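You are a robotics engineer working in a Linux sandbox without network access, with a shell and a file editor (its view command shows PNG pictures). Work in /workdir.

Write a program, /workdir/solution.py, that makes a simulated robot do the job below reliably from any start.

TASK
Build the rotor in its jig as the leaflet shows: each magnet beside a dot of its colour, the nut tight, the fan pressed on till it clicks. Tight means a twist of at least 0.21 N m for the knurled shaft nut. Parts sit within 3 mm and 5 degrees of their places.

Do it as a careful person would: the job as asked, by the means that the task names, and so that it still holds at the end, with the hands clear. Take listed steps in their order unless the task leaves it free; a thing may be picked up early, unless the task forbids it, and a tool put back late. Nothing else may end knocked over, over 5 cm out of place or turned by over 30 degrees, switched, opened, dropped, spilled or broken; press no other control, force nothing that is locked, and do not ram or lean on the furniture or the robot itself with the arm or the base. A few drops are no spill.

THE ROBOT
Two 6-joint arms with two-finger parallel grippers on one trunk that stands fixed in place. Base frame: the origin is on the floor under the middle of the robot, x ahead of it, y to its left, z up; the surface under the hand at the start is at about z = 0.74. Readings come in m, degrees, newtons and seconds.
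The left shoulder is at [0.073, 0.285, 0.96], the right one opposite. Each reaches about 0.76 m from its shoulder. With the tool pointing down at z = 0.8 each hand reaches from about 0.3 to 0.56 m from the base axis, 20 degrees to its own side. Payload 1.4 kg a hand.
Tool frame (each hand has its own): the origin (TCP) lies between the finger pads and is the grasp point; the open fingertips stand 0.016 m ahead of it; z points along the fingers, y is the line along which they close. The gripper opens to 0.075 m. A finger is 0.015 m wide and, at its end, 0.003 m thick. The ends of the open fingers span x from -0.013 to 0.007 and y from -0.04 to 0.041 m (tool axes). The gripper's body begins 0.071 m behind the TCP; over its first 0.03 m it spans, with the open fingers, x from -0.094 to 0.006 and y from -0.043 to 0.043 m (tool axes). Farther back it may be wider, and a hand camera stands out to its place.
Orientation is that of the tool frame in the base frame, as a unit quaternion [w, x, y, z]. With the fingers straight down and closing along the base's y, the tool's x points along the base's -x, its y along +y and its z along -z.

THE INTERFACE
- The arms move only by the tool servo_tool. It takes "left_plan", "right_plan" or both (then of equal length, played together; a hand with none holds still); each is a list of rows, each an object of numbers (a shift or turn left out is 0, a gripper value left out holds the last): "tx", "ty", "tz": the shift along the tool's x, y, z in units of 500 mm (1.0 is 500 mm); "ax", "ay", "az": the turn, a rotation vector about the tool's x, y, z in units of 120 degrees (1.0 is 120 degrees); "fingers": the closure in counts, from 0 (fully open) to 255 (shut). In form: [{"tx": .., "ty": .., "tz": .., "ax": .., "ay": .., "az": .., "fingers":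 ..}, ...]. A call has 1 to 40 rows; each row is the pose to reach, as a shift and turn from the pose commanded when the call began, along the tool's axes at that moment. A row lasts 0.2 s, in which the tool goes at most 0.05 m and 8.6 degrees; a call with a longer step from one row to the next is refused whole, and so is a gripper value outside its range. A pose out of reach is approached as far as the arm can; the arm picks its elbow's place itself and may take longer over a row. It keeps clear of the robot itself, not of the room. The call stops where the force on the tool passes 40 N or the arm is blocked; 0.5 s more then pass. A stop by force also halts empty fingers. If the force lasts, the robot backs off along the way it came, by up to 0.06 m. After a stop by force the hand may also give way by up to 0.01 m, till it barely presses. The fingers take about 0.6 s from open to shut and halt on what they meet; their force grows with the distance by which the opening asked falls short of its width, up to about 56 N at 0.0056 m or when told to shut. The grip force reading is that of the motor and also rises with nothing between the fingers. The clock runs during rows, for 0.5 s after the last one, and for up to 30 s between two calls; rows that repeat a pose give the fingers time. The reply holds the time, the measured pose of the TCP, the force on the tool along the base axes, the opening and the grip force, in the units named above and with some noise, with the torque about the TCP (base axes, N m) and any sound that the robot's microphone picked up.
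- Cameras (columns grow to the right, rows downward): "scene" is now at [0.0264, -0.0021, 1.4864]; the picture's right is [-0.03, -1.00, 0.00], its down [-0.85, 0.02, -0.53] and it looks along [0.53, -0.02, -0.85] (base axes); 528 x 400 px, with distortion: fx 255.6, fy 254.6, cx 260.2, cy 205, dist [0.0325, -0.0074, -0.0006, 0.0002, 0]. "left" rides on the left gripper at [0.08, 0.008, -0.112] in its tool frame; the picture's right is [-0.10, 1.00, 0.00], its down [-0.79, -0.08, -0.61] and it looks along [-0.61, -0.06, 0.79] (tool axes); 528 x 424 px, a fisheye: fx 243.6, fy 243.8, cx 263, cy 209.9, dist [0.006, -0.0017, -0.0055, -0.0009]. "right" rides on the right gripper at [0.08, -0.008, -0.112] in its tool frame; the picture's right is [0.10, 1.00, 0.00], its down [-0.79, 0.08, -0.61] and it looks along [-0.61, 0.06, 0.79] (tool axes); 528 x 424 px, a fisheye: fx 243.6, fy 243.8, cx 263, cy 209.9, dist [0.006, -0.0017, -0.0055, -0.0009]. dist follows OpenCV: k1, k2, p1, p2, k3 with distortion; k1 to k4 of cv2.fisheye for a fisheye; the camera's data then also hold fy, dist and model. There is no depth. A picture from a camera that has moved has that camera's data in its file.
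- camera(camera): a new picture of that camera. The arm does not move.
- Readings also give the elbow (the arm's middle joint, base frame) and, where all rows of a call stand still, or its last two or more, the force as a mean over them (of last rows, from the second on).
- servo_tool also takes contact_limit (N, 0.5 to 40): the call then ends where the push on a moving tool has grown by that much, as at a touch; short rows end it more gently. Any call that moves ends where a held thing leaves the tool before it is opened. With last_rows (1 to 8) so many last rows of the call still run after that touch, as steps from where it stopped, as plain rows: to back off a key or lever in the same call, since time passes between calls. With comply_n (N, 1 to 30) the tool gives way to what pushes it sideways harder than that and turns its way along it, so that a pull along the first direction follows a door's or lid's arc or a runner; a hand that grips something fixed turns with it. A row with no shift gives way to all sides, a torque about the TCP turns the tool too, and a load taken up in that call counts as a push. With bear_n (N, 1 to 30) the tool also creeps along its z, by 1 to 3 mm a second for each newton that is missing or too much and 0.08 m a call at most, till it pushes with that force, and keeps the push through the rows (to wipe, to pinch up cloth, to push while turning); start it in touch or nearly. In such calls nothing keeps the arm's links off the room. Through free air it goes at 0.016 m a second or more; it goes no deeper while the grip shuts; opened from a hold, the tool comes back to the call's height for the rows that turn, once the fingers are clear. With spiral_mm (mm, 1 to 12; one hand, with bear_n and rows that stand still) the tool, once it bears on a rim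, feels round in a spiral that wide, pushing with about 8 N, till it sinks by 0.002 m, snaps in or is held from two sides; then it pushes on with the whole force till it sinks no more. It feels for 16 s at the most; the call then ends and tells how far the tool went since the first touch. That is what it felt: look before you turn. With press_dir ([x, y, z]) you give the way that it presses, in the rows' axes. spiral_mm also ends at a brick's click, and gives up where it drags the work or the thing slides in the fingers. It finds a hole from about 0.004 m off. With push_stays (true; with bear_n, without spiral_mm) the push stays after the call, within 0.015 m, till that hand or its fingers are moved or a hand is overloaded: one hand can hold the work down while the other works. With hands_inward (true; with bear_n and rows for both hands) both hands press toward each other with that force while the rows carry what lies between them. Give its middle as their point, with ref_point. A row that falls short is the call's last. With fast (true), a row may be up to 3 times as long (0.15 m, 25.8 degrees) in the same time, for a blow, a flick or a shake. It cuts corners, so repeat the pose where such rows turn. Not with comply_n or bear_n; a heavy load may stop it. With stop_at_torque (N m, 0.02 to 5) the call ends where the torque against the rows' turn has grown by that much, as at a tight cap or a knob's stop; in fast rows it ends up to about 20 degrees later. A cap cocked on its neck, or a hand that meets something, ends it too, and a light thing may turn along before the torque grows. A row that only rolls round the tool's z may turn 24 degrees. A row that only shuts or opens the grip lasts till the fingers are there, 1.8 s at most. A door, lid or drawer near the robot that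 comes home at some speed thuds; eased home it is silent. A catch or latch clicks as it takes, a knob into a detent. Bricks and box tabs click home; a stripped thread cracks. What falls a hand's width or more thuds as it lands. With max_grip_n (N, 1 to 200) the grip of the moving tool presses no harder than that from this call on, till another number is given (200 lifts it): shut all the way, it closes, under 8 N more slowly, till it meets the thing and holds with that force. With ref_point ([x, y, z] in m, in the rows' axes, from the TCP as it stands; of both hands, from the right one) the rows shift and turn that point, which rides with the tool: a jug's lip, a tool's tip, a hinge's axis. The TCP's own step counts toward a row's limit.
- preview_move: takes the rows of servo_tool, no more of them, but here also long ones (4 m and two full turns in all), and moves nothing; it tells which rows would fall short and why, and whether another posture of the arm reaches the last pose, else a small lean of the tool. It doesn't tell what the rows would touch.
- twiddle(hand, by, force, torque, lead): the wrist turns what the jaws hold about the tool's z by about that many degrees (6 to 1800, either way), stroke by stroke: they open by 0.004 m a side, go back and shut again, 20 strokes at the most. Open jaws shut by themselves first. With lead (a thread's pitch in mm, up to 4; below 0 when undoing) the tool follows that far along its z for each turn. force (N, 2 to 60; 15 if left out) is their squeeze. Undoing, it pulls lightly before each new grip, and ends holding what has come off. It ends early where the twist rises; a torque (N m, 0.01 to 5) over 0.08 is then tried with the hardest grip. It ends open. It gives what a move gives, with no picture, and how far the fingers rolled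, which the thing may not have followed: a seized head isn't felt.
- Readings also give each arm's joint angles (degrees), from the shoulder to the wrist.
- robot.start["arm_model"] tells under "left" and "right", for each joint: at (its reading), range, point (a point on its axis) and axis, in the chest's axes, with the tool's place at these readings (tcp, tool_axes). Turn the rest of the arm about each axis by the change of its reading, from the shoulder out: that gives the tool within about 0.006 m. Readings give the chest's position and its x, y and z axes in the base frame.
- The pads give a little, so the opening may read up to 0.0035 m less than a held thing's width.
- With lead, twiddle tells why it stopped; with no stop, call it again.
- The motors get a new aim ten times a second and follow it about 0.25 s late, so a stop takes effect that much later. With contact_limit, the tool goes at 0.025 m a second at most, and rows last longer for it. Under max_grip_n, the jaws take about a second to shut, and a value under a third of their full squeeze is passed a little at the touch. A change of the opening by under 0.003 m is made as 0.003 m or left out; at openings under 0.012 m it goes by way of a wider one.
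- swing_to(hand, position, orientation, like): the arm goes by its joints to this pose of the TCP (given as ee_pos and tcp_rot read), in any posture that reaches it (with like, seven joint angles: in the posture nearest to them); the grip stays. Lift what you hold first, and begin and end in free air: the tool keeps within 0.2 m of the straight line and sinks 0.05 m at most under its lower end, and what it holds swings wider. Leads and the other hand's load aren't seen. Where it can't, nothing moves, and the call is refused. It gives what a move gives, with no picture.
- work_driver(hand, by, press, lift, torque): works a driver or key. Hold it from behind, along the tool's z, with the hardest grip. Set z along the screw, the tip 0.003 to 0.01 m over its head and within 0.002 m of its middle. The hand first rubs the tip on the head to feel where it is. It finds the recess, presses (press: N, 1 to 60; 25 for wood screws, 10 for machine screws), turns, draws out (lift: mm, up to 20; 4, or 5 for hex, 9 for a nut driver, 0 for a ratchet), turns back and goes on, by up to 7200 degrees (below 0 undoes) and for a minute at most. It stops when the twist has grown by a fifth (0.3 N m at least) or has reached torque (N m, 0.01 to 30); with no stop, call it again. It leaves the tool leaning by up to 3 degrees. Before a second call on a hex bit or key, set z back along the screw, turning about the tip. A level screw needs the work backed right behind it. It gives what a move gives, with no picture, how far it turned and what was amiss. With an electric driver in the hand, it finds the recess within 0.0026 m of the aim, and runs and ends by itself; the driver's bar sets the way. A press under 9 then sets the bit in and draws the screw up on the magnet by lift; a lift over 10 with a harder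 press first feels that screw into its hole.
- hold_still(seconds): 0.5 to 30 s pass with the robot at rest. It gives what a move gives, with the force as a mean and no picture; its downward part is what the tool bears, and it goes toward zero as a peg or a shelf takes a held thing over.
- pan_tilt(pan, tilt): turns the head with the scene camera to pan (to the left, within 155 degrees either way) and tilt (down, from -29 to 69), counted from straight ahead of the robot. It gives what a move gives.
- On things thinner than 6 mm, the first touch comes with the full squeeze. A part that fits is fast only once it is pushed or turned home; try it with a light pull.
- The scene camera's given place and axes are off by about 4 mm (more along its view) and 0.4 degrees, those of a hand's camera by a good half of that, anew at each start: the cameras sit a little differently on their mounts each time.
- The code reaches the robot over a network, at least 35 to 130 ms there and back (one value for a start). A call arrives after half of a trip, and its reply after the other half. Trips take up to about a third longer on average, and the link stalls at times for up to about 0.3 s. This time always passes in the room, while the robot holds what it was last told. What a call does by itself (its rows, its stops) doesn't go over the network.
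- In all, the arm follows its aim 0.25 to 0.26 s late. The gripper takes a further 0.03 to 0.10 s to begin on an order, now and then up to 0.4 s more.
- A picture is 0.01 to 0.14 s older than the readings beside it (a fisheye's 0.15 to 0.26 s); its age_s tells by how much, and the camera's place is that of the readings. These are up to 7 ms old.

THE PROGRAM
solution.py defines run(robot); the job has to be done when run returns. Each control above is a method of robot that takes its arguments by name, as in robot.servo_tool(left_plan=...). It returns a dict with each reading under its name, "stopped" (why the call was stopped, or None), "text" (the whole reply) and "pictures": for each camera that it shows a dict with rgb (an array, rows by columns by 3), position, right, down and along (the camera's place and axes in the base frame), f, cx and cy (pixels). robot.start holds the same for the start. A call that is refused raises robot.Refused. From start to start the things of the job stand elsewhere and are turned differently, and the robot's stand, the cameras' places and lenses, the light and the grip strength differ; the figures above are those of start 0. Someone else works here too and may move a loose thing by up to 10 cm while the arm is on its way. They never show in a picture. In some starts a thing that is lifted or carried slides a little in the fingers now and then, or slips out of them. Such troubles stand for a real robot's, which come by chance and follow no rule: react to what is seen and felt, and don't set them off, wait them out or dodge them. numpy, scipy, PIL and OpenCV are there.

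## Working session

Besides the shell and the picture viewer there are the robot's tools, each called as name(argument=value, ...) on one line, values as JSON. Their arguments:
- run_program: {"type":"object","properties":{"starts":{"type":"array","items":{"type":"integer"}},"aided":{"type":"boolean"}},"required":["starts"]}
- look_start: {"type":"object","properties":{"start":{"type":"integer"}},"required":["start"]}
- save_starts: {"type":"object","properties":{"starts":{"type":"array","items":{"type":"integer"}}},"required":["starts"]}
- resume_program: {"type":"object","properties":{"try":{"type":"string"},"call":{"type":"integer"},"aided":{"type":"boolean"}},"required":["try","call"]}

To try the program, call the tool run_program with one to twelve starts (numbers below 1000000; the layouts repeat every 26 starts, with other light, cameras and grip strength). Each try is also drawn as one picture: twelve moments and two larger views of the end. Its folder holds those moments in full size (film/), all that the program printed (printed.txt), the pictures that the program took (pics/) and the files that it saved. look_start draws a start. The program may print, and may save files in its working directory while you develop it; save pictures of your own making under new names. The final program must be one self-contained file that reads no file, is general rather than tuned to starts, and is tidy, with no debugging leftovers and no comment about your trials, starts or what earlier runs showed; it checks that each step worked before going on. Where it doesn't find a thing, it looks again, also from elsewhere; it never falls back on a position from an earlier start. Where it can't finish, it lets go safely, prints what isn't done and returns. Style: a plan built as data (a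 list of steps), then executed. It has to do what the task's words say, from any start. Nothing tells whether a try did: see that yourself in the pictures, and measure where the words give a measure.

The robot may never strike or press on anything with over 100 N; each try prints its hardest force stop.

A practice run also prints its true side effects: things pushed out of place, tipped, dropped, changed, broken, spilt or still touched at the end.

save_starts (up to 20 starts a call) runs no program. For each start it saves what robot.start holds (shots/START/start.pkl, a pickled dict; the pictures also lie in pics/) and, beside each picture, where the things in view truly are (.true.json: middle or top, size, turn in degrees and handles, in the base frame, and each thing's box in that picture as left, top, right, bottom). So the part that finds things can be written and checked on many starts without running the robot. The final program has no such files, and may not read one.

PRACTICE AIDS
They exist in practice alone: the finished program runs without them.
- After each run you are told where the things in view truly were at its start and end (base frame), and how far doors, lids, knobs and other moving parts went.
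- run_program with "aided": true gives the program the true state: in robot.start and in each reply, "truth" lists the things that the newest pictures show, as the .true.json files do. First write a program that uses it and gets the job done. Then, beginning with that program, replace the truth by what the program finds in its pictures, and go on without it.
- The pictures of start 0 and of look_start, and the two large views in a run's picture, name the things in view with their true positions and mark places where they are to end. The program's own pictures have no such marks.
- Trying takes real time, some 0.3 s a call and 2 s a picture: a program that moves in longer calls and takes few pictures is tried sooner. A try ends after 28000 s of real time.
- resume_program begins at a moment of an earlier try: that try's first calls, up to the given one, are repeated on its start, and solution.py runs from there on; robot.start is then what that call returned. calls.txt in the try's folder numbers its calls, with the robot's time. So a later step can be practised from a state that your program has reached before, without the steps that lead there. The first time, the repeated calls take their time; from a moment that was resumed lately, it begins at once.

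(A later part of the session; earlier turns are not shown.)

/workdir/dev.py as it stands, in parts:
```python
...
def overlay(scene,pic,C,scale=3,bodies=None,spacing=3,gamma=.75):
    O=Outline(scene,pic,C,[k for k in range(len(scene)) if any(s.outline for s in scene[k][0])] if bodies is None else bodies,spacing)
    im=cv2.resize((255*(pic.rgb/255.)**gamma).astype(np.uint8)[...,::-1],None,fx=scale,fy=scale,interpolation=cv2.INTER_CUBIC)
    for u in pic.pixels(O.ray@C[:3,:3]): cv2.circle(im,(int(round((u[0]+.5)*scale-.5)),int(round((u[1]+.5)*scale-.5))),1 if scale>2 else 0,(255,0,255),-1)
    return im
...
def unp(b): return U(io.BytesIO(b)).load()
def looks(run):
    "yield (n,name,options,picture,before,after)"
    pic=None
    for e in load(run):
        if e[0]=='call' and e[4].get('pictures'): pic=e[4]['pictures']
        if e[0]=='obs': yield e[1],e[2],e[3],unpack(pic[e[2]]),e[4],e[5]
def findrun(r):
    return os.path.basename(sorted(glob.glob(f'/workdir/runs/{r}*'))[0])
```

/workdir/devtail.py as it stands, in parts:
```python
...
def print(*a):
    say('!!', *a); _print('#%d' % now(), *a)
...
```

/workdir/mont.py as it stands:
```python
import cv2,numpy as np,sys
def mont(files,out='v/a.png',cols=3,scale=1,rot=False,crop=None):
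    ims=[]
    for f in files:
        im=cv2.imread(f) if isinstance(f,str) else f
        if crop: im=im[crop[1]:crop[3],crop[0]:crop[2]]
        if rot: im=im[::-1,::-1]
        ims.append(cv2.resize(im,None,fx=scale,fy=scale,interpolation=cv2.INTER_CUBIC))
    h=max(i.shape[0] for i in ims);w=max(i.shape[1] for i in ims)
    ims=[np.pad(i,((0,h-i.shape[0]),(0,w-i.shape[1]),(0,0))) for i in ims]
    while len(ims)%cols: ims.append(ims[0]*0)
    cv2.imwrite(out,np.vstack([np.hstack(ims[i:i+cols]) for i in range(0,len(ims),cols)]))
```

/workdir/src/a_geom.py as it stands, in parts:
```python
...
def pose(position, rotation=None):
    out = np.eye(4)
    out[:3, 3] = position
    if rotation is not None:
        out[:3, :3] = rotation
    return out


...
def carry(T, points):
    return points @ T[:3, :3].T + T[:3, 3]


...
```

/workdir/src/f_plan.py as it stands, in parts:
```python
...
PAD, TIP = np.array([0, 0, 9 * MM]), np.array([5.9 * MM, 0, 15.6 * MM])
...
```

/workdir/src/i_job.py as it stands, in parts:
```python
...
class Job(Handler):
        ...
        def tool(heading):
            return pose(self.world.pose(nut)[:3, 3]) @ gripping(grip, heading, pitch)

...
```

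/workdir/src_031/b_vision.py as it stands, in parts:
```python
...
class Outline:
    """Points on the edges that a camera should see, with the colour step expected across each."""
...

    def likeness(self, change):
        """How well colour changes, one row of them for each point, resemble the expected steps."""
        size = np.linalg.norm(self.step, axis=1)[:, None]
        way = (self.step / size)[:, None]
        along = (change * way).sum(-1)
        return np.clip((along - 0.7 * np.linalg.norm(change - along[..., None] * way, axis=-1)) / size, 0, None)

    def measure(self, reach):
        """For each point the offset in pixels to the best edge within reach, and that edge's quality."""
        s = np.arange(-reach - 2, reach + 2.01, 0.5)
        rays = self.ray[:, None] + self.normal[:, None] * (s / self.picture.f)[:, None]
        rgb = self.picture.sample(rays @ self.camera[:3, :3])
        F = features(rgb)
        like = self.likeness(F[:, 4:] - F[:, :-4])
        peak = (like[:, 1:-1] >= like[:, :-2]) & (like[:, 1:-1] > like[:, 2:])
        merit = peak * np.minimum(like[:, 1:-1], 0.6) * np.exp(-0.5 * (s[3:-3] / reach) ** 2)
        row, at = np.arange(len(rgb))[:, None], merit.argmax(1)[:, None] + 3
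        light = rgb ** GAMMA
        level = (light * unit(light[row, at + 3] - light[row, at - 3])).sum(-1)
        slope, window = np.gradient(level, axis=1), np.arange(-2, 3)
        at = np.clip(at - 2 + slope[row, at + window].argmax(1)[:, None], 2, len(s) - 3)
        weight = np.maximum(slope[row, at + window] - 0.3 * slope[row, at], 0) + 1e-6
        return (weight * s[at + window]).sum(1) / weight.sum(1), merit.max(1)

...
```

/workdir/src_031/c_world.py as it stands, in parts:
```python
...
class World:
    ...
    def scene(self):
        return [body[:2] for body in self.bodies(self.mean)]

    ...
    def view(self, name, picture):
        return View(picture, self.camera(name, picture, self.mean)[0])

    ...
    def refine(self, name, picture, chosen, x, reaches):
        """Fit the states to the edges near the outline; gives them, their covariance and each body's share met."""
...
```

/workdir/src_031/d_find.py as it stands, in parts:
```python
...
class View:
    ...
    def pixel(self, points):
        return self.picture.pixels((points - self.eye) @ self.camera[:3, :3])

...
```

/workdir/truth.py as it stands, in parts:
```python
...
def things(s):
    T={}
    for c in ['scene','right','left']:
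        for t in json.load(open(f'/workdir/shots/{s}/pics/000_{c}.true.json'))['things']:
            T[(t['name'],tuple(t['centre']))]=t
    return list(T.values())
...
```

```bash
cd /workdir && python3 - <<'EOF'
import re
s=open('src/b_vision.py').read()
old=s[s.index('    def likeness(self, change):'):s.index('    def measure(self, reach):')]
new='''    def likeness(self, change):
        """How well rows of colour changes resemble each point's expected step; where hues differ, shade hardly counts."""
        weight = np.ones_like(self.step)
        weight[:, 0] = np.clip(2.2 - 3 * np.linalg.norm(self.step[:, 1:], axis=1), 0.2, 1)
        step, change = self.step * weight, change * weight[:, None]
        size = np.linalg.norm(step, axis=1)[:, None]
        way = (step / size)[:, None]
        along = (change * way).sum(-1)
        return np.clip((along - 0.7 * np.linalg.norm(change - along[..., None] * way, axis=-1)) / size, 0, None)

'''
open('src/b_vision.py','w').write(s.replace(old,new))
EOF
cat > t29.py <<'EOF'
from dev import *
ims=[]
for run in sys.argv[2:]:
    run=findrun(run)
    for i,(n,name,k,pic,b,a) in enumerate(looks(run)):
        if name=='scene' or (run.endswith('033_start3') and n>108) or (run.endswith('033_start18') and n>285): continue
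        w=unp(a);tip=carry(w.tool(name),PAD)
        near=sorted(range(len(w.things)),key=lambda k:np.linalg.norm(carry(w.pose(w.things[k]),w.things[k].shapes[0].middle)-tip))[:2]
        near=[k for k in near if w.things[k].kind!='leaflet']
        x,c,sh=w.refine(name,pic,near,w.mean,(3,2))
        for k in sh:
            t=w.things[k]
            if sh[k]<float(sys.argv[1]) and (k==near[0] or t.kind=='rotor') and len(ims)<28:
                v=w.view(name,pic);u=v.pixel(carry(w.pose(t),t.shapes[0].middle));O=Outline(w.scene(),pic,v.camera,[k]);off,q=O.measure(2)
                sc=3;im=overlay([],pic,v.camera,sc,bodies=[])
                for p,o,qq in zip(v.pixel(O.point),off,q): cv2.circle(im,(int(p[0]*sc+1),int(p[1]*sc+1)),1,(0,255,0) if qq>.15 and abs(o)<.9 else (255,0,255),-1)
                im=np.ascontiguousarray(cv2.getRectSubPix(im,(280,280),(int(u[0]*sc),int(u[1]*sc)))[::-1,::-1]);cv2.putText(im,'%s %d %s %d'%(run[9:],n,t.kind,sh[k]*100),(5,20),0,.6,(0,255,255),2);ims.append(im)
print(len(ims));mont(ims,'v/a.png',cols=7)
EOF
python3 t29.py 0.47 031_start0 033_start9 033_start3 033_start1 033_start4 033_start19 033_start18
```

```text
26
```

View /workdir/v/a.png

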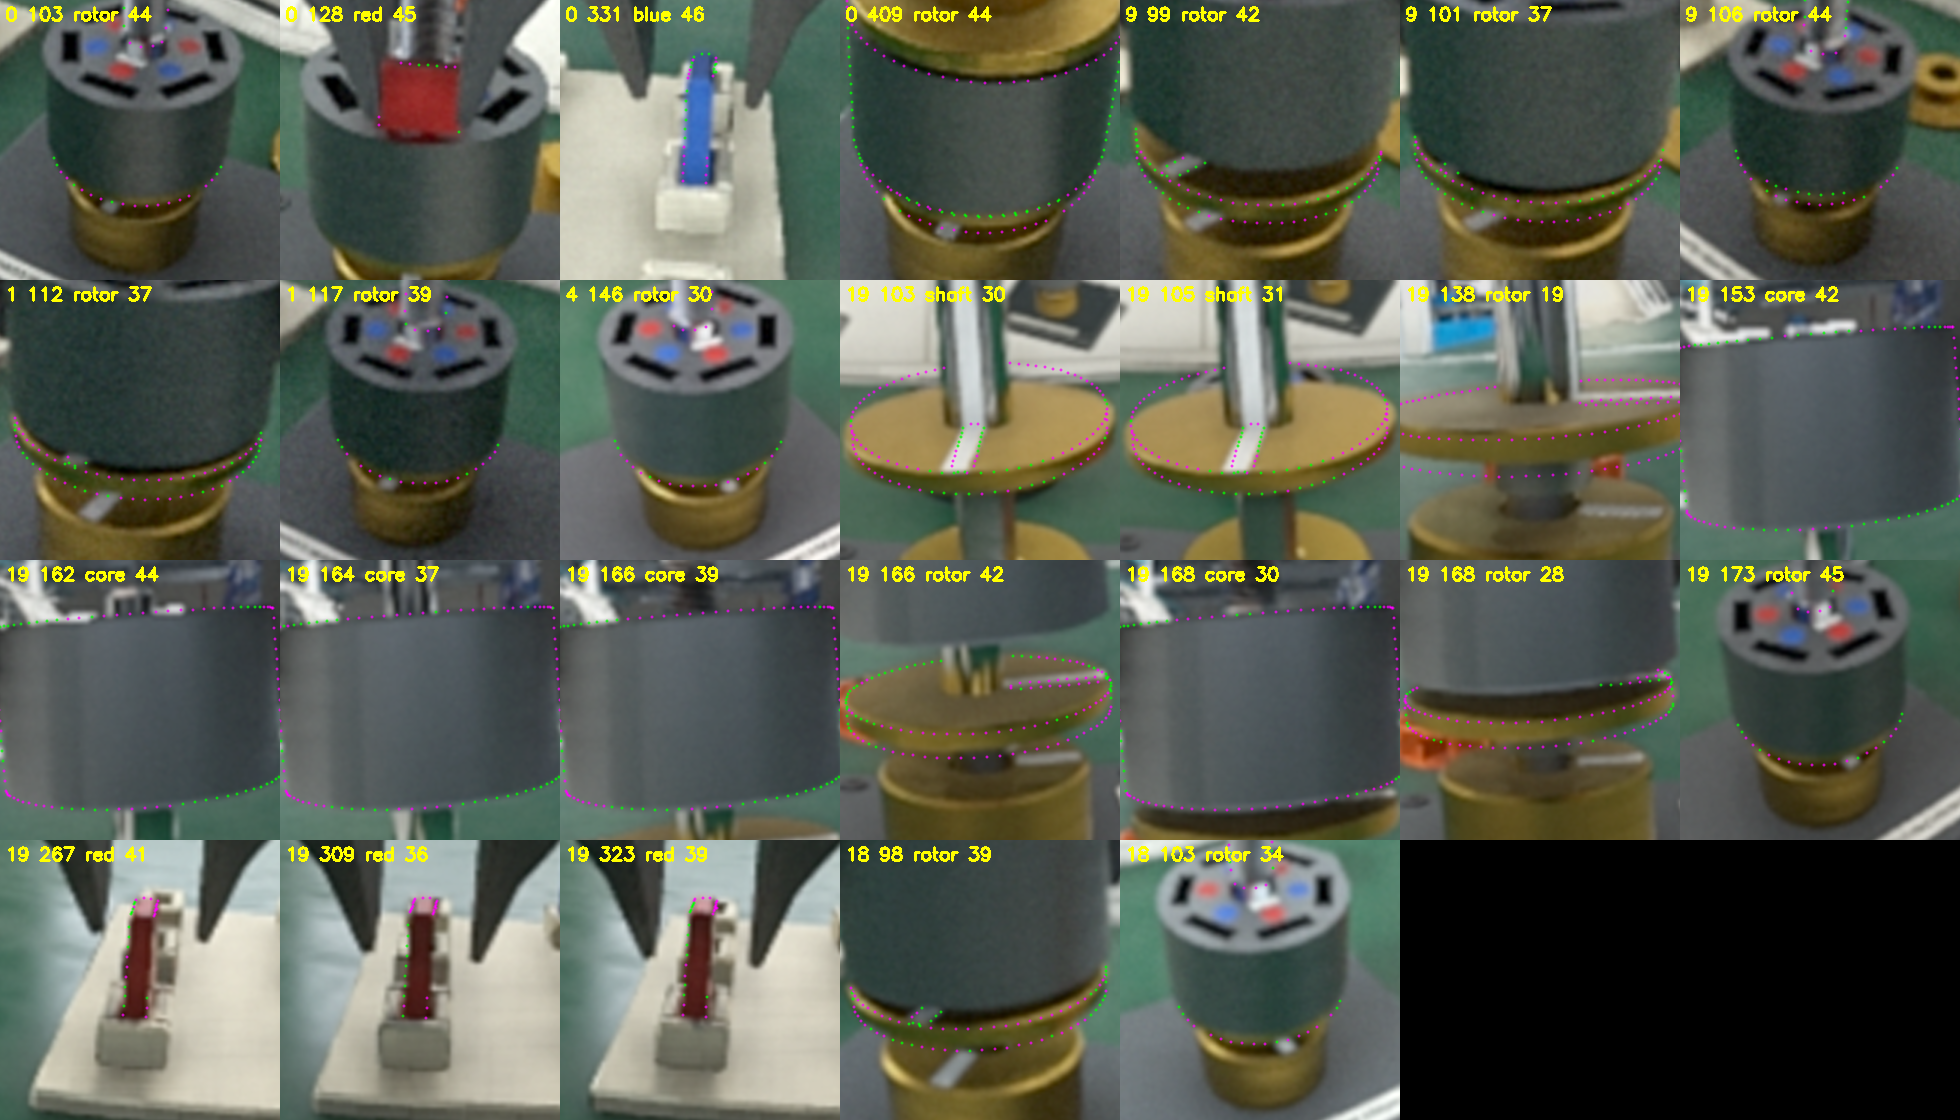

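```bash
cd /workdir && awk '/#8[0-9] /{f=1} /#175 /{f=0} f' runs/033_start19/trace.txt | cut -c1-210
```

```text
 #80 look l [0.7 0.7 1. ] ji71 st10 fa97 co38 sh71 ri81 nu90 held shaft [-0.7  0.3  0.   0.1  0.3 -0.4]
   feel 33.5 (0, 0, 0) -> [ 2.3  0.2 36.4] F [0.4, -0.9, -0.4] TRUE (585 1 36) tilt 0 yaw 0
 #82 look l [ 0.1  1.2 -1.4] ji74 st10 fa94 co36 sh69 ri75 nu93 held shaft [-0.2  0.1  0.   0.1  0.1 -0.1]
 #86 settle 4 [ 0.6 -0.7  1.1] bias [0.9 0.7 1.9]
 #88 look l [ 0.1 -1.   1.3] ji76 st5 fa91 co51 sh67 ri76 nu93 held shaft [-0.5  0.3 -0.   0.2  0.3 -0.4]
   feel 33.5 (0, 0, 0) -> [ 2.1 -0.5 36.4] F [-0.6, 0.7, -0.7] TRUE (585 0 36) tilt 0 yaw 0
 #90 look l [-0.3  0.2 -1.4] ji75 st8 fa94 sh64 ri78 nu90 held shaft [-0.2  0.   0.   0.   0.1 -0.1]
 #94 settle 4 [-0.4  0.3 -0.2] bias [0.5 0.7 2.5]
 #95 look l [ 0.5  1.2 -0.2] ji73 st8 fa97 co9 sh69 ri75 nu90 held shaft [-0.  -0.   0.   0.   0.  -0.1]
 #99 settle 4 [0.1 0.7 0.5] bias [0.7 0.5 2.8]
 #101 look l [ 0.2 -0.7  1. ] ji77 st21 fa94 co33 sh64 ri81 nu93 held shaft [-1.7 -0.  -0.1 -0.   1.1 -0.6]
   feel 33.5 (-1.3, 0, 0) -> [ 0.4  0.2 38.3] F [0.7, -1.5, 2.2] TRUE (583 0 37) tilt 1 yaw -1
 #103 look l [0.9 1.  0.8] ji71 st13 fa100 sh32 ri100 nu97 held shaft [ 0.  0. -0.  0.  0. -0.]
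   feel 28.5 (-1.3, 0, 0) -> [ 9.5  1.7 38.2] F [1.0, -1.1, 4.2] TRUE (586 1 35) tilt 5 yaw -1
 #105 look l [-0.4 -0.2 -1.2] ji71 st14 fa94 co28 sh36 ri80 nu93 held shaft [-0. -0. -0. -0.  0.  0.]
 #105 look l [ 0.   0.  -0.1] ji76 st12 fa94 co48 sh72 ri80 nu93 held shaft [-10.9  -2.    1.   -1.4   6.7  -2.3]
 #107 look l [ 0.1  0.5 -1.3] ji74 st7 fa100 sh59 ri100 nu94 held shaft [-0.2  0.   0.  -0.   0.1  0.1]
 #109 settle 2 [ 0.5  0.2 -1.3] bias [0.9 0.4 2. ]
 #110 look l [0.5 0.1 1.6] ji77 st21 fa100 sh64 ri100 nu94 held shaft [-0.1  0.   0.  -0.   0.1  0.1]
 #114 settle 4 [-0.1  0.9  0.1] bias [0.9 0.  2.1]
 #115 look l [ 0.  -0.  -0.1] ji73 st7 fa96 sh70 ri100 nu91 held shaft [-0.1 -0.1  0.  -0.   0.1  0. ]
 #115 settle 0 [0.2 0.6 0.2] bias [0.9 0.  2.1]
 #117 look l [-0.3 -0.5  0.3] ji72 st7 fa96 sh70 ri100 nu94 held shaft [ 0.1 -0.2  0.1 -0.1 -0.1 -0.1]
   feel 33.5 (1.3, 0, 0) -> [ 0.9 -0.1 34. ] F [-1.4, 0.5, 0.3] TRUE (584 0 32) tilt 0 yaw 0
 #119 look l [-0.4 -0.8 -0.2] ji76 st16 fa96 sh68 ri100 nu100 held shaft [ 0.  -0.1  0.  -0.1 -0.1 -0.2]
   feel 28.5 (1.3, 0, 0) -> [ 1.3 -0.2 30. ] F [-0.1, -0.4, -1.0] TRUE (585 0 29) tilt 0 yaw 0
 #121 look l [0.1 0.7 0.2] ji73 st9 fa94 co60 sh70 ri84 nu94 held shaft [-0.1  0.  -0.   0.   0.  -0. ]
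   feel 20.0 (0, 0, 0) -> [ 0.6  0.  21.1] F [0.7, 0.6, -0.3] TRUE (585 0 20) tilt 0 yaw 0
 #123 servo_tool l 200 F [1.0, -1.0, 0.1] M [-0.01, 0.04, -0.01] w 35.6 g 0.0 []
 #125 servo_tool l 200 F [3.3, -2.5, -0.9] M [0.02, 0.0, 0.02] w 74.6 g 0.1 []
 #127 look l [1.5 1.6 0.3] ho100 ji73 st55 fa95 co93 sh68 ri90 nu95
rests shaft True (0.2 -0.2 17.7) tilt 0.2,-0.0 yaw 0.3 TRUE (585 0 17) tilt 0 yaw 0
==== step 2 slide the core onto the shaft call 127 t 178.0 real 17:43:44
 #129 look l [ 0.9  0.9 -0.7] ho100 ji75 st62 fa100 co91 ri92 nu81 ro64
 #131 look l [-0.1 -2.   0.9] ji65 st54 fa100 co87 ri95 nu92 ro63
 #133 look l [ 1.5  2.8 -0.1] ho97 ji80 st57 fa100 co92 ri84 ro62
located core (707.1 24.2 -0.1) tilt 0.0,0.0 yaw 56.0 TRUE (704 17 0) tilt 0 yaw 56 ['red', 'blue', 'red', 'blue', 'red', 'blue']
way core 18.7 left cost 18.7 w56 pitch 55 direct
 #134 servo_tool l 200 F [-0.1, 0.4, 0.9] M [0.04, 0.01, 0.05] w 74.6 g 0.0 []
 #138 look l [-0.6 -2.5  1.5] ji66 st56 co68 nu81 ro31
 #140 look l [1.5 1.3 0.4] ji21 st45 co62 nu82 ro4
 #144 settle 4 [ 0.3 -0.1  0.8] bias [-0.3  0.6 -0.5]
 #145 look l [1.2 0.6 0.7] ji26 st51 co58 nu88 ro60
 #146 servo_tool l 50 F [-4.6, 3.1, 1.1] M [-0.11, -0.13, 0.03] w 55.4 g 48.2 []
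attached core (707.5 24.4 0.0) tilt -0.1,0.1 yaw 55.7 TRUE (704 18 0) tilt 0 yaw 55
 #151 look l [ 0.3  2.3 -1.5] ho95 ji45 fa100 co50 nu93 ro66 held core [ 0.1 -0.4  0.2 -0.2 -0.2  0. ]
 #152 settle 1 [ 0.3 -0.5  0.6] bias [-0.1  0.3 -0.1]
 #153 look l [ 0.2  0.5 -0.3] ho95 ji42 fa94 co44 nu93 ro62 held core [-0.  0.  0.  0. -0.  0.]
 #153 look l [0.  0.1 0.1] ho95 ji41 fa94 co45 nu93 ro65 held core [ 0.3 -0.2  0.2 -0.1 -0.1 -0. ]
 #154 settle 1 [0.2 0.2 0.1] bias [ 0.   0.4 -0.1]
 #156 look l [-0.8 -1.   0. ] ho95 ji43 fa100 co50 nu93 ro66 held core [-0.   0.  -0.  -0.1 -0.1 -0. ]
   feel 125.5 (0, 0, 0) -> [  0.6   0.3 124.4] F [-6.0, 1.8, -3.3] TRUE (585 0 125) tilt 0 yaw 1
 #158 look l [-1.1 -0.7 -2.2] ho90 ji50 fa94 co50 nu93 ro67 held core [-0.1  0.1 -0.1  0.1 -0.  -0. ]
   feel 120.5 (0, 0, 0) -> [ -2.    1.3 114.7] F [6.2, -2.0, -3.7] TRUE (583 1 115) tilt 0 yaw 1
 #160 look l [ 0.1 -0.5  1.2] ho85 ji49 fa95 co47 nu93 ro67 held core [-0.1  0.2 -0.   0.3 -0.  -0.1]
   feel 104.7 (0, 0, 0) -> [ -1.    1.7 104.4] F [-4.6, 0.7, -3.7] TRUE (584 2 105) tilt 1 yaw 1
 #162 look l [-0.1  0.4 -0.1] ho76 ji50 fa90 co44 nu94 ro70 held core [ 0.  0. -0.  0. -0.  0.]
   feel 94.4 (0, 0, 0) -> [ 0.   2.  92.6] F [0.3, -0.1, -2.8] TRUE (585 2 93) tilt 1 yaw 2
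 #164 look l [-0.4 -0.4  0. ] ho76 ji53 fa95 co37 nu100 ro69 held core [ 0. -0. -0.  0.  0. -0.]
   feel 82.6 (0, 0, 0) -> [-0.5  1.  81.4] F [-1.1, -0.6, -2.7] TRUE (585 2 81) tilt 1 yaw 1
 #166 look l [-0.3 -0.7 -0.5] ho72 ji53 fa91 co38 nu100 ro43 held core [-0. -0. -0.  0.  0. -0.]
   feel 71.4 (0, 0, 0) -> [ 0.4 -0.5 69.4] F [-7.3, 0.9, -3.4] TRUE (586 1 69) tilt 2 yaw 1
 #168 look l [ 0.   0.1 -0. ] ho72 ji53 co30 nu97 ro24 held core [ 0. -0. -0.  0.  0. -0.]
   feel 59.4 (0, 0, 0) -> [-0.5 -0.2 59.4] F [-5.8, 1.2, -3.4] TRUE (585 1 59) tilt 2 yaw 1
 #170 servo_tool l 200 F [-2.5, 1.1, -0.4] M [0.07, -0.02, 0.02] w 75.0 g 0.1 []
 #173 look l [-0.2 -0.1 -0.8] ho100 ji72 st57 fa95 co86 ri98 nu86 ro47
rests core True (-0.1 0.2 54.2) tilt 0.2,0.3 yaw -0.6 TRUE (585 0 55) tilt 0 yaw 1
==== step 3 put a magnet into slot 1 call 173 t 248.3 real 17:45:00
 #177 look r [-0.4 -0.  -0.4] ho100 ji85 st27 fa100 ri87 ro75
located holder (426.7 -101.2 -0.1) tilt -0.0,0.1 yaw -92.5 TRUE (424 -106 0) tilt 0 yaw -3 
magnets ['red', 'blue', 'red', 'blue', 'red', 'blue']
way red 4.3 left cost 4.3 w16 pitch 40 direct
 #179 servo_tool l 200 F [0.9, 2.0, -0.3] M [0.02, -0.06, -0.01] w 28.4 g 0.1 []
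 #182 look l [-1.1  2.1 -2.4] ho94 ji71 st55 ri85 nu45 ro45 re94 bl65 re100 bl80 re95 bl83
 #184 look l [-0.6  0.8 -0.9] ho91 ji43 st51 ri82 nu42 ro41 re75 bl83 re100 bl64 re66 bl52
 #186 settle 2 [-0.8 -0.5 -0. ] bias [-0.6 -0.4  0.1]
 #187 look l [-0.1  0.7 -0.9] ho88 ji43 st58 ri84 nu71 re88 bl74 re100 bl46 re85 bl43
 #188 servo_tool l 50 F [-0.4, 2.0, -0.9] M [0.02, 0.03, -0.04] w 15.0 g 49.0 []
attached red (404.6 -52.7 4.9) tilt -0.0,-0.0 yaw -2.6 TRUE (403 -56 6) tilt 1 yaw -3
 #192 look l [0.7 0.4 0.6] ji76 st54 fa100 ri87 nu90 ro70 re79 held red [ 0.1 -0.1  0.7 -0.1 -0.1  0.1]
 #198 settle 6 [0.7 0.3 0.8] bias [ 0.2 -1.1  1.1]
 #199 look l [-0.5 -0.  -1.4] ji75 st57 fa93 ri88 nu93 ro65 re83 held red [ 0.2 -0.   0.1 -0.1 -0.3  0.1]
 #200 settle 1 [-0.4  0.4 -0.4] bias [ 0. -1.  1.]
 #201 look l [-0.  -1.   1.1] ji81 st67 fa93 ri87 nu93 ro74 re94 held red [-0.  -0.   0.1 -0.1 -0.1  0.1]
 #208 settle 7 [ 1.1 -0.4  1. ] bias [-0.8  0.3  1.5]
 #209 look l [-0.5 -0.3 -1.4] ji77 st75 fa87 ri86 nu87 ro66 re85 held red [ 0.1  0.1  0.  -0.  -0.3  0.1]
 #211 settle 2 [ 0.7 -0.  -1.1] bias [-0.3  0.1  1.4]
 #212 look l [ 0.2 -0.2  1.1] ji79 st77 fa93 ri88 nu87 ro70 re94 held red [ 0.   0.   0.   0.  -0.2  0.1]
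 #214 settle 2 [ 0.3  0.8 -1.1] bias [-0.   0.1  0.8]
 #216 look l [-0.1 -0.4  0.7] ji78 st77 fa90 ri88 nu93 ro66 re87 held red [-0.2  0.  -0.3  0.  -0.1  0.1]
   feel 83.0 (0, 0, 0) -> [ 0.3  0.2 83.6] F [0.0, -1.6, 0.0] TRUE (564 0 84) tilt 2 yaw 0
 #218 look l [-0.1 -0.1 -0.1] ji76 st85 fa96 ri85 nu90 ro63 re92 held red [-0.2  0.  -0.1  0.   0.1  0.1]
   feel 78.0 (0, 0, 0) -> [ 0.2 -0.1 77.5] F [-3.3, 2.7, 0.5] TRUE (565 -1 78) tilt 2 yaw 0
 #220 look l [ 0.  -0.4 -0.1] ji77 st83 fa96 ri87 nu81 ro60 re88 held red [-0.1  0.  -0.1  0.1  0.  -0. ]
   feel 70.0 (0, 0, 0) -> [ 0.   0.3 71. ] F [-1.0, -0.1, 2.2] TRUE (564 0 72) tilt 2 yaw 0
 #222 servo_tool l 200 F [-1.4, 0.2, -1.2] M [-0.03, -0.03, 0.04] w 21.8 g 0.1 []
 #224 servo_tool l 200 F [1.6, -1.2, 0.0] M [-0.01, -0.02, -0.02] w 75.0 g 0.0 []
 #226 look l [0.4 0.2 1.5] ho100 ji70 st85 fa100 ri94 nu90 ro69 bl52 re66 bl75 re78 bl71
stands out 0 0.0
==== step 4 put a magnet into slot 2 call 226 t 324.3 real 17:46:19
 #230 look r [ 0.  -0.2 -0.3] ho100 ji91 st90 fa92 ri91 ro76
located holder (426.7 -100.3 -0.1) tilt -0.0,0.1 yaw -92.8 TRUE (424 -105 0) tilt 0 yaw -3 
magnets ['blue', 'red', 'blue', 'red', 'blue']
way blue 4.2 left cost 4.2 w5 pitch 40 direct
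 #232 servo_tool l 200 F [1.1, 2.0, 0.9] M [0.01, -0.02, 0.0] w 19.5 g 0.1 []
 #235 look l [-0.6  1.9 -1.4] ho97 ji72 fa100 bl68 re90 bl89 re96 bl70
 #237 look l [ 1.3  2.3 -0.6] ho96 ji57 fa96 bl50 re92 bl87 re80 bl42
 #238 settle 1 [-0.6 -0.4 -0.6] bias [-0.2 -0.1 -0.2]
 #239 look l [ 0.1  0.4 -0.1] ho98 ji58 fa82 bl55 re88 bl90 re86 bl52
 #240 servo_tool l 50 F [0.0, 0.5, 1.8] M [0.0, 0.01, -0.03] w 3.6 g 59.5 []
attached blue (404.0 -99.2 4.9) tilt 0.2,0.2 yaw -2.7 TRUE (401 -105 5) tilt 0 yaw -4
 #244 look l [-0.6 -0.9  0.8] ho100 ji70 st78 fa96 ro66 bl65 re77 bl59 held blue [ 0.2 -0.1  0.6 -0.  -0.1  0.1]
 #245 settle 1 [-0.5  0.1  0.5] bias [-0.3 -0.   0.1]
 #246 look l [-0.4 -0.7  0. ] ho100 ji66 st84 fa96 ro68 bl76 re81 bl71 held blue [ 0.1  0.1  0.2  0.1 -0.1  0.1]
 #246 settle 0 [0.2 0.5 0.5] bias [-0.3 -0.   0.1]
 #248 look l [0.  0.  0.2] ho97 ji66 st76 fa93 ro65 bl75 re70 bl66 held blue [-0.  0.  0.  0. -0. -0.]
   feel 83.0 (0, 0, 0) -> [ 0.4  0.9 82.4] F [-0.3, 0.1, 0.6] TRUE (575 -18 82) tilt 1 yaw 60
 #250 look l [0.3 0.6 0.1] ho98 ji64 st77 fa96 ro66 bl57 bl83 re64 bl61 held blue [-0.   0.1  0.   0.  -0.  -0.1]
   feel 78.0 (0, 0, 0) -> [ 0.3  1.2 77.4] F [-0.3, -1.1, 0.4] TRUE (575 -18 76) tilt 1 yaw 59
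 #252 look l [ 0.2  0.4 -0.1] ho98 ji69 st79 fa96 ro60 bl80 bl66 re60 bl72 held blue [-0.   0.1  0.  -0.   0.  -0.2]
   feel 70.0 (0, 0, 0) -> [ 0.2  0.8 68.4] F [0.7, -0.1, 5.3] TRUE (575 -18 68) tilt 1 yaw 59
 #254 servo_tool l 200 F [0.9, -0.3, -0.4] M [0.01, -0.01, -0.02] w 11.8 g 0.0 []
 #256 servo_tool l 200 F [-0.5, 0.9, -0.2] M [-0.05, -0.03, -0.02] w 74.6 g 0.0 []
 #258 look l [ 0.3 -0.9  1.1] ho100 ji76 st94 fa93 ri97 nu95 ro64 re66 bl85 re76 bl57
stands out 1 0.0
==== step 5 put a magnet into slot 3 call 258 t 377.6 real 17:47:13
 #262 look r [ 0.2 -0.4 -0.1] ho100 ji90 st100 fa100 ri93 ro73
located holder (426.7 -100.4 -0.0) tilt 0.0,0.2 yaw -92.9 TRUE (424 -106 0) tilt 0 yaw -3 
magnets ['red', 'blue', 'red', 'blue']
way red 4.6 right cost 4.6 w5 pitch 43 direct
 #263 servo_tool r 200 F [-2.0, -0.8, -0.1] M [-0.01, 0.04, 0.02] w 19.0 g 0.0 []
 #265 look r [-1.5 -0.8 -1.3] ho72 ji69 fa93 ri52 nu88 ro41 re48 bl10 re50 bl42
 #267 look r [ 1.2 -1.1  0.5] ho50 ji68 fa71 ri60 nu58 ro25 re48 bl5 re48 bl26
 #268 settle 1 [-0.1  0.2 -0.6] bias [-0.   0.  -0.2]
 #269 look r [-0.1 -0.1 -0. ] ho50 ji69 fa75 ri57 nu40 ro29 re43 bl0 re32 bl23
!! put a magnet into slot 3: the red isn't where it was
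 #270 servo_tool r 200 F [0.0, -0.4, 0.7] M [0.01, -0.01, -0.05] w 30.9 g 0.1 []
 #272 servo_tool r 200 F [2.2, -0.2, -0.7] M [-0.02, 0.0, -0.01] w 75.0 g 0.1 []
 #274 look r [0.8 0.4 0.3] ho100 ji87 st96 fa96 ri94 nu96 ro71 bl62
stands out 2 None
 #276 look r [-0.4 -0.3 -1. ] ho100 ji88 st100 fa100 ri88 ro73
located holder (426.5 -100.3 -0.0) tilt 0.0,0.1 yaw -92.8 TRUE (424 -106 0) tilt 0 yaw -3 
magnets ['red', 'blue', 'red', 'blue']
way red 4.6 right cost 4.6 w5 pitch 43 direct
 #277 servo_tool r 200 F [2.9, 1.0, 0.3] M [-0.02, 0.02, 0.03] w 19.3 g 0.2 []
 #279 look r [-1.3 -0.6 -0.5] ho77 ji72 fa86 ri46 nu92 ro45 re58 bl5 re50 bl42
 #281 look r [ 0.4 -1.1  0.3] ho46 ji70 fa86 ri64 nu45 ro23 re48 bl5 re44 bl23
 #282 settle 1 [ 0.5 -0.5 -0.5] bias [ 0.1 -0.1 -0.2]
 #283 look r [ 0.2 -0.2  0. ] ho47 ji69 fa72 ri67 nu44 ro27 re43 bl5 re32 bl20
!! put a magnet into slot 3: the red isn't where it was
 #284 servo_tool r 200 F [0.1, -0.5, 1.0] M [0.0, 0.05, 0.01] w 31.4 g 0.1 []
 #286 servo_tool r 200 F [0.9, 0.6, -1.2] M [-0.03, -0.03, 0.01] w 74.8 g 0.0 []
 #288 look r [0.7 1.  0.9] ho100 ji91 st96 fa96 ri93 nu92 ro72 bl62
stands out 2 None
 #290 look r [-0.9  0.5 -1.2] ho100 ji91 st100 fa96 ri90 ro75
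located holder (426.6 -100.2 -0.1) tilt 0.1,0.0 yaw -92.8 TRUE (424 -106 0) tilt 0 yaw -3 
magnets ['red', 'blue', 'red', 'blue']
way red 4.6 right cost 4.6 w5 pitch 43 direct
 #291 servo_tool r 200 F [4.5, 1.8, 0.4] M [0.03, 0.0, 0.01] w 18.8 g 0.0 []
 #293 look r [-0.7 -0.2 -0. ] ho72 ji70 fa93 ri50 nu88 ro50 re68 bl11 re55 bl48
 #295 look r [ 0.3 -0.8  0.4] ho45 ji74 fa63 ri66 nu40 ro27 re40 bl0 re40 bl26
!! put a magnet into slot 3: the red isn't where it was
 #296 servo_tool r 200 F [-0.1, 0.0, 0.9] M [0.05, 0.03, -0.01] w 30.8 g 0.0 []
 #298 servo_tool r 200 F [0.7, 0.5, -1.5] M [-0.03, -0.03, -0.03] w 75.0 g 0.1 []
 #300 look r [0.9 0.8 0.8] ho100 ji88 st96 fa100 ri95 nu92 ro71 bl66
stands out 2 None
 #302 look r [-1.   0.5 -1.1] ho100 ji90 st100 fa100 ri90 ro74
located holder (426.6 -100.1 -0.2) tilt 0.1,-0.0 yaw -92.9 TRUE (424 -106 0) tilt 0 yaw -3 
magnets ['red', 'blue', 'red', 'blue']
way red 4.6 right cost 4.6 w5 pitch 43 direct
 #303 servo_tool r 200 F [4.0, 2.2, 0.6] M [-0.03, 0.06, 0.01] w 19.5 g 0.0 []
 #305 look r [-1.1 -0.3 -0.6] ho78 ji71 fa96 ri53 nu92 ro47 re72 bl10 re60 bl40
 #307 look r [ 0.8 -1.   0.4] ho47 ji72 fa95 ri56 nu52 ro25 re50 bl0 re40 bl22
 #308 settle 1 [-0.2 -0.5 -0. ] bias [-0.  -0.2 -0. ]
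 #309 look r [ 0.1 -0.1  0. ] ho46 ji70 fa72 ri58 nu40 ro31 re23 bl0 re23 bl23
!! put a magnet into slot 3: the red isn't where it was
 #310 servo_tool r 200 F [-2.2, 0.1, 0.1] M [-0.01, -0.01, 0.01] w 31.5 g 0.0 []
 #312 servo_tool r 200 F [2.2, -1.2, -0.2] M [-0.03, -0.01, 0.0] w 75.0 g 0.0 []
 #314 look r [0.2 0.8 0. ] ho100 ji87 st95 fa100 ri93 nu96 ro72 bl63
stands out 2 None
 #316 look r [-0.7  0.1 -1. ] ho100 ji90 st100 fa100 ri91 ro72
located holder (426.6 -99.9 -0.1) tilt 0.1,-0.1 yaw -92.9 TRUE (424 -106 0) tilt 0 yaw -3 
magnets ['red', 'blue', 'red', 'blue']
way red 4.6 right cost 4.6 w5 pitch 43 direct
 #317 servo_tool r 200 F [-0.2, -0.6, -1.0] M [-0.01, -0.04, 0.04] w 19.0 g 0.0 []
 #319 look r [-0.6 -0.7 -0.5] ho76 ji71 fa96 ri54 nu85 ro44 re67 bl15 re31 bl46
 #321 look r [ 0.8 -0.8  0.4] ho48 ji70 fa100 ri62 nu54 ro25 re48 bl0 re52 bl26
 #322 settle 1 [-0.3  0.5  0.6] bias [-0.1  0.1  0.2]
 #323 look r [ 0.2 -0.1 -0. ] ho47 ji67 fa85 ri58 nu36 ro26 re23 bl0 re34 bl22
!! put a magnet into slot 3: the red isn't where it was
 #324 servo_tool r 200 F [1.1, -0.6, 0.9] M [-0.03, 0.01, -0.02] w 31.1 g 0.0 []
 #326 servo_tool r 200 F [-1.0, -0.2, -1.7] M [-0.06, -0.02, -0.03] w 75.0 g 0.1 []
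 #328 look r [0.4 0.7 0.9] ho100 ji89 st96 fa96 ri95 nu96 ro70 bl66
stands out 2 None
!! NOT DONE put a magnet into slot 3
```

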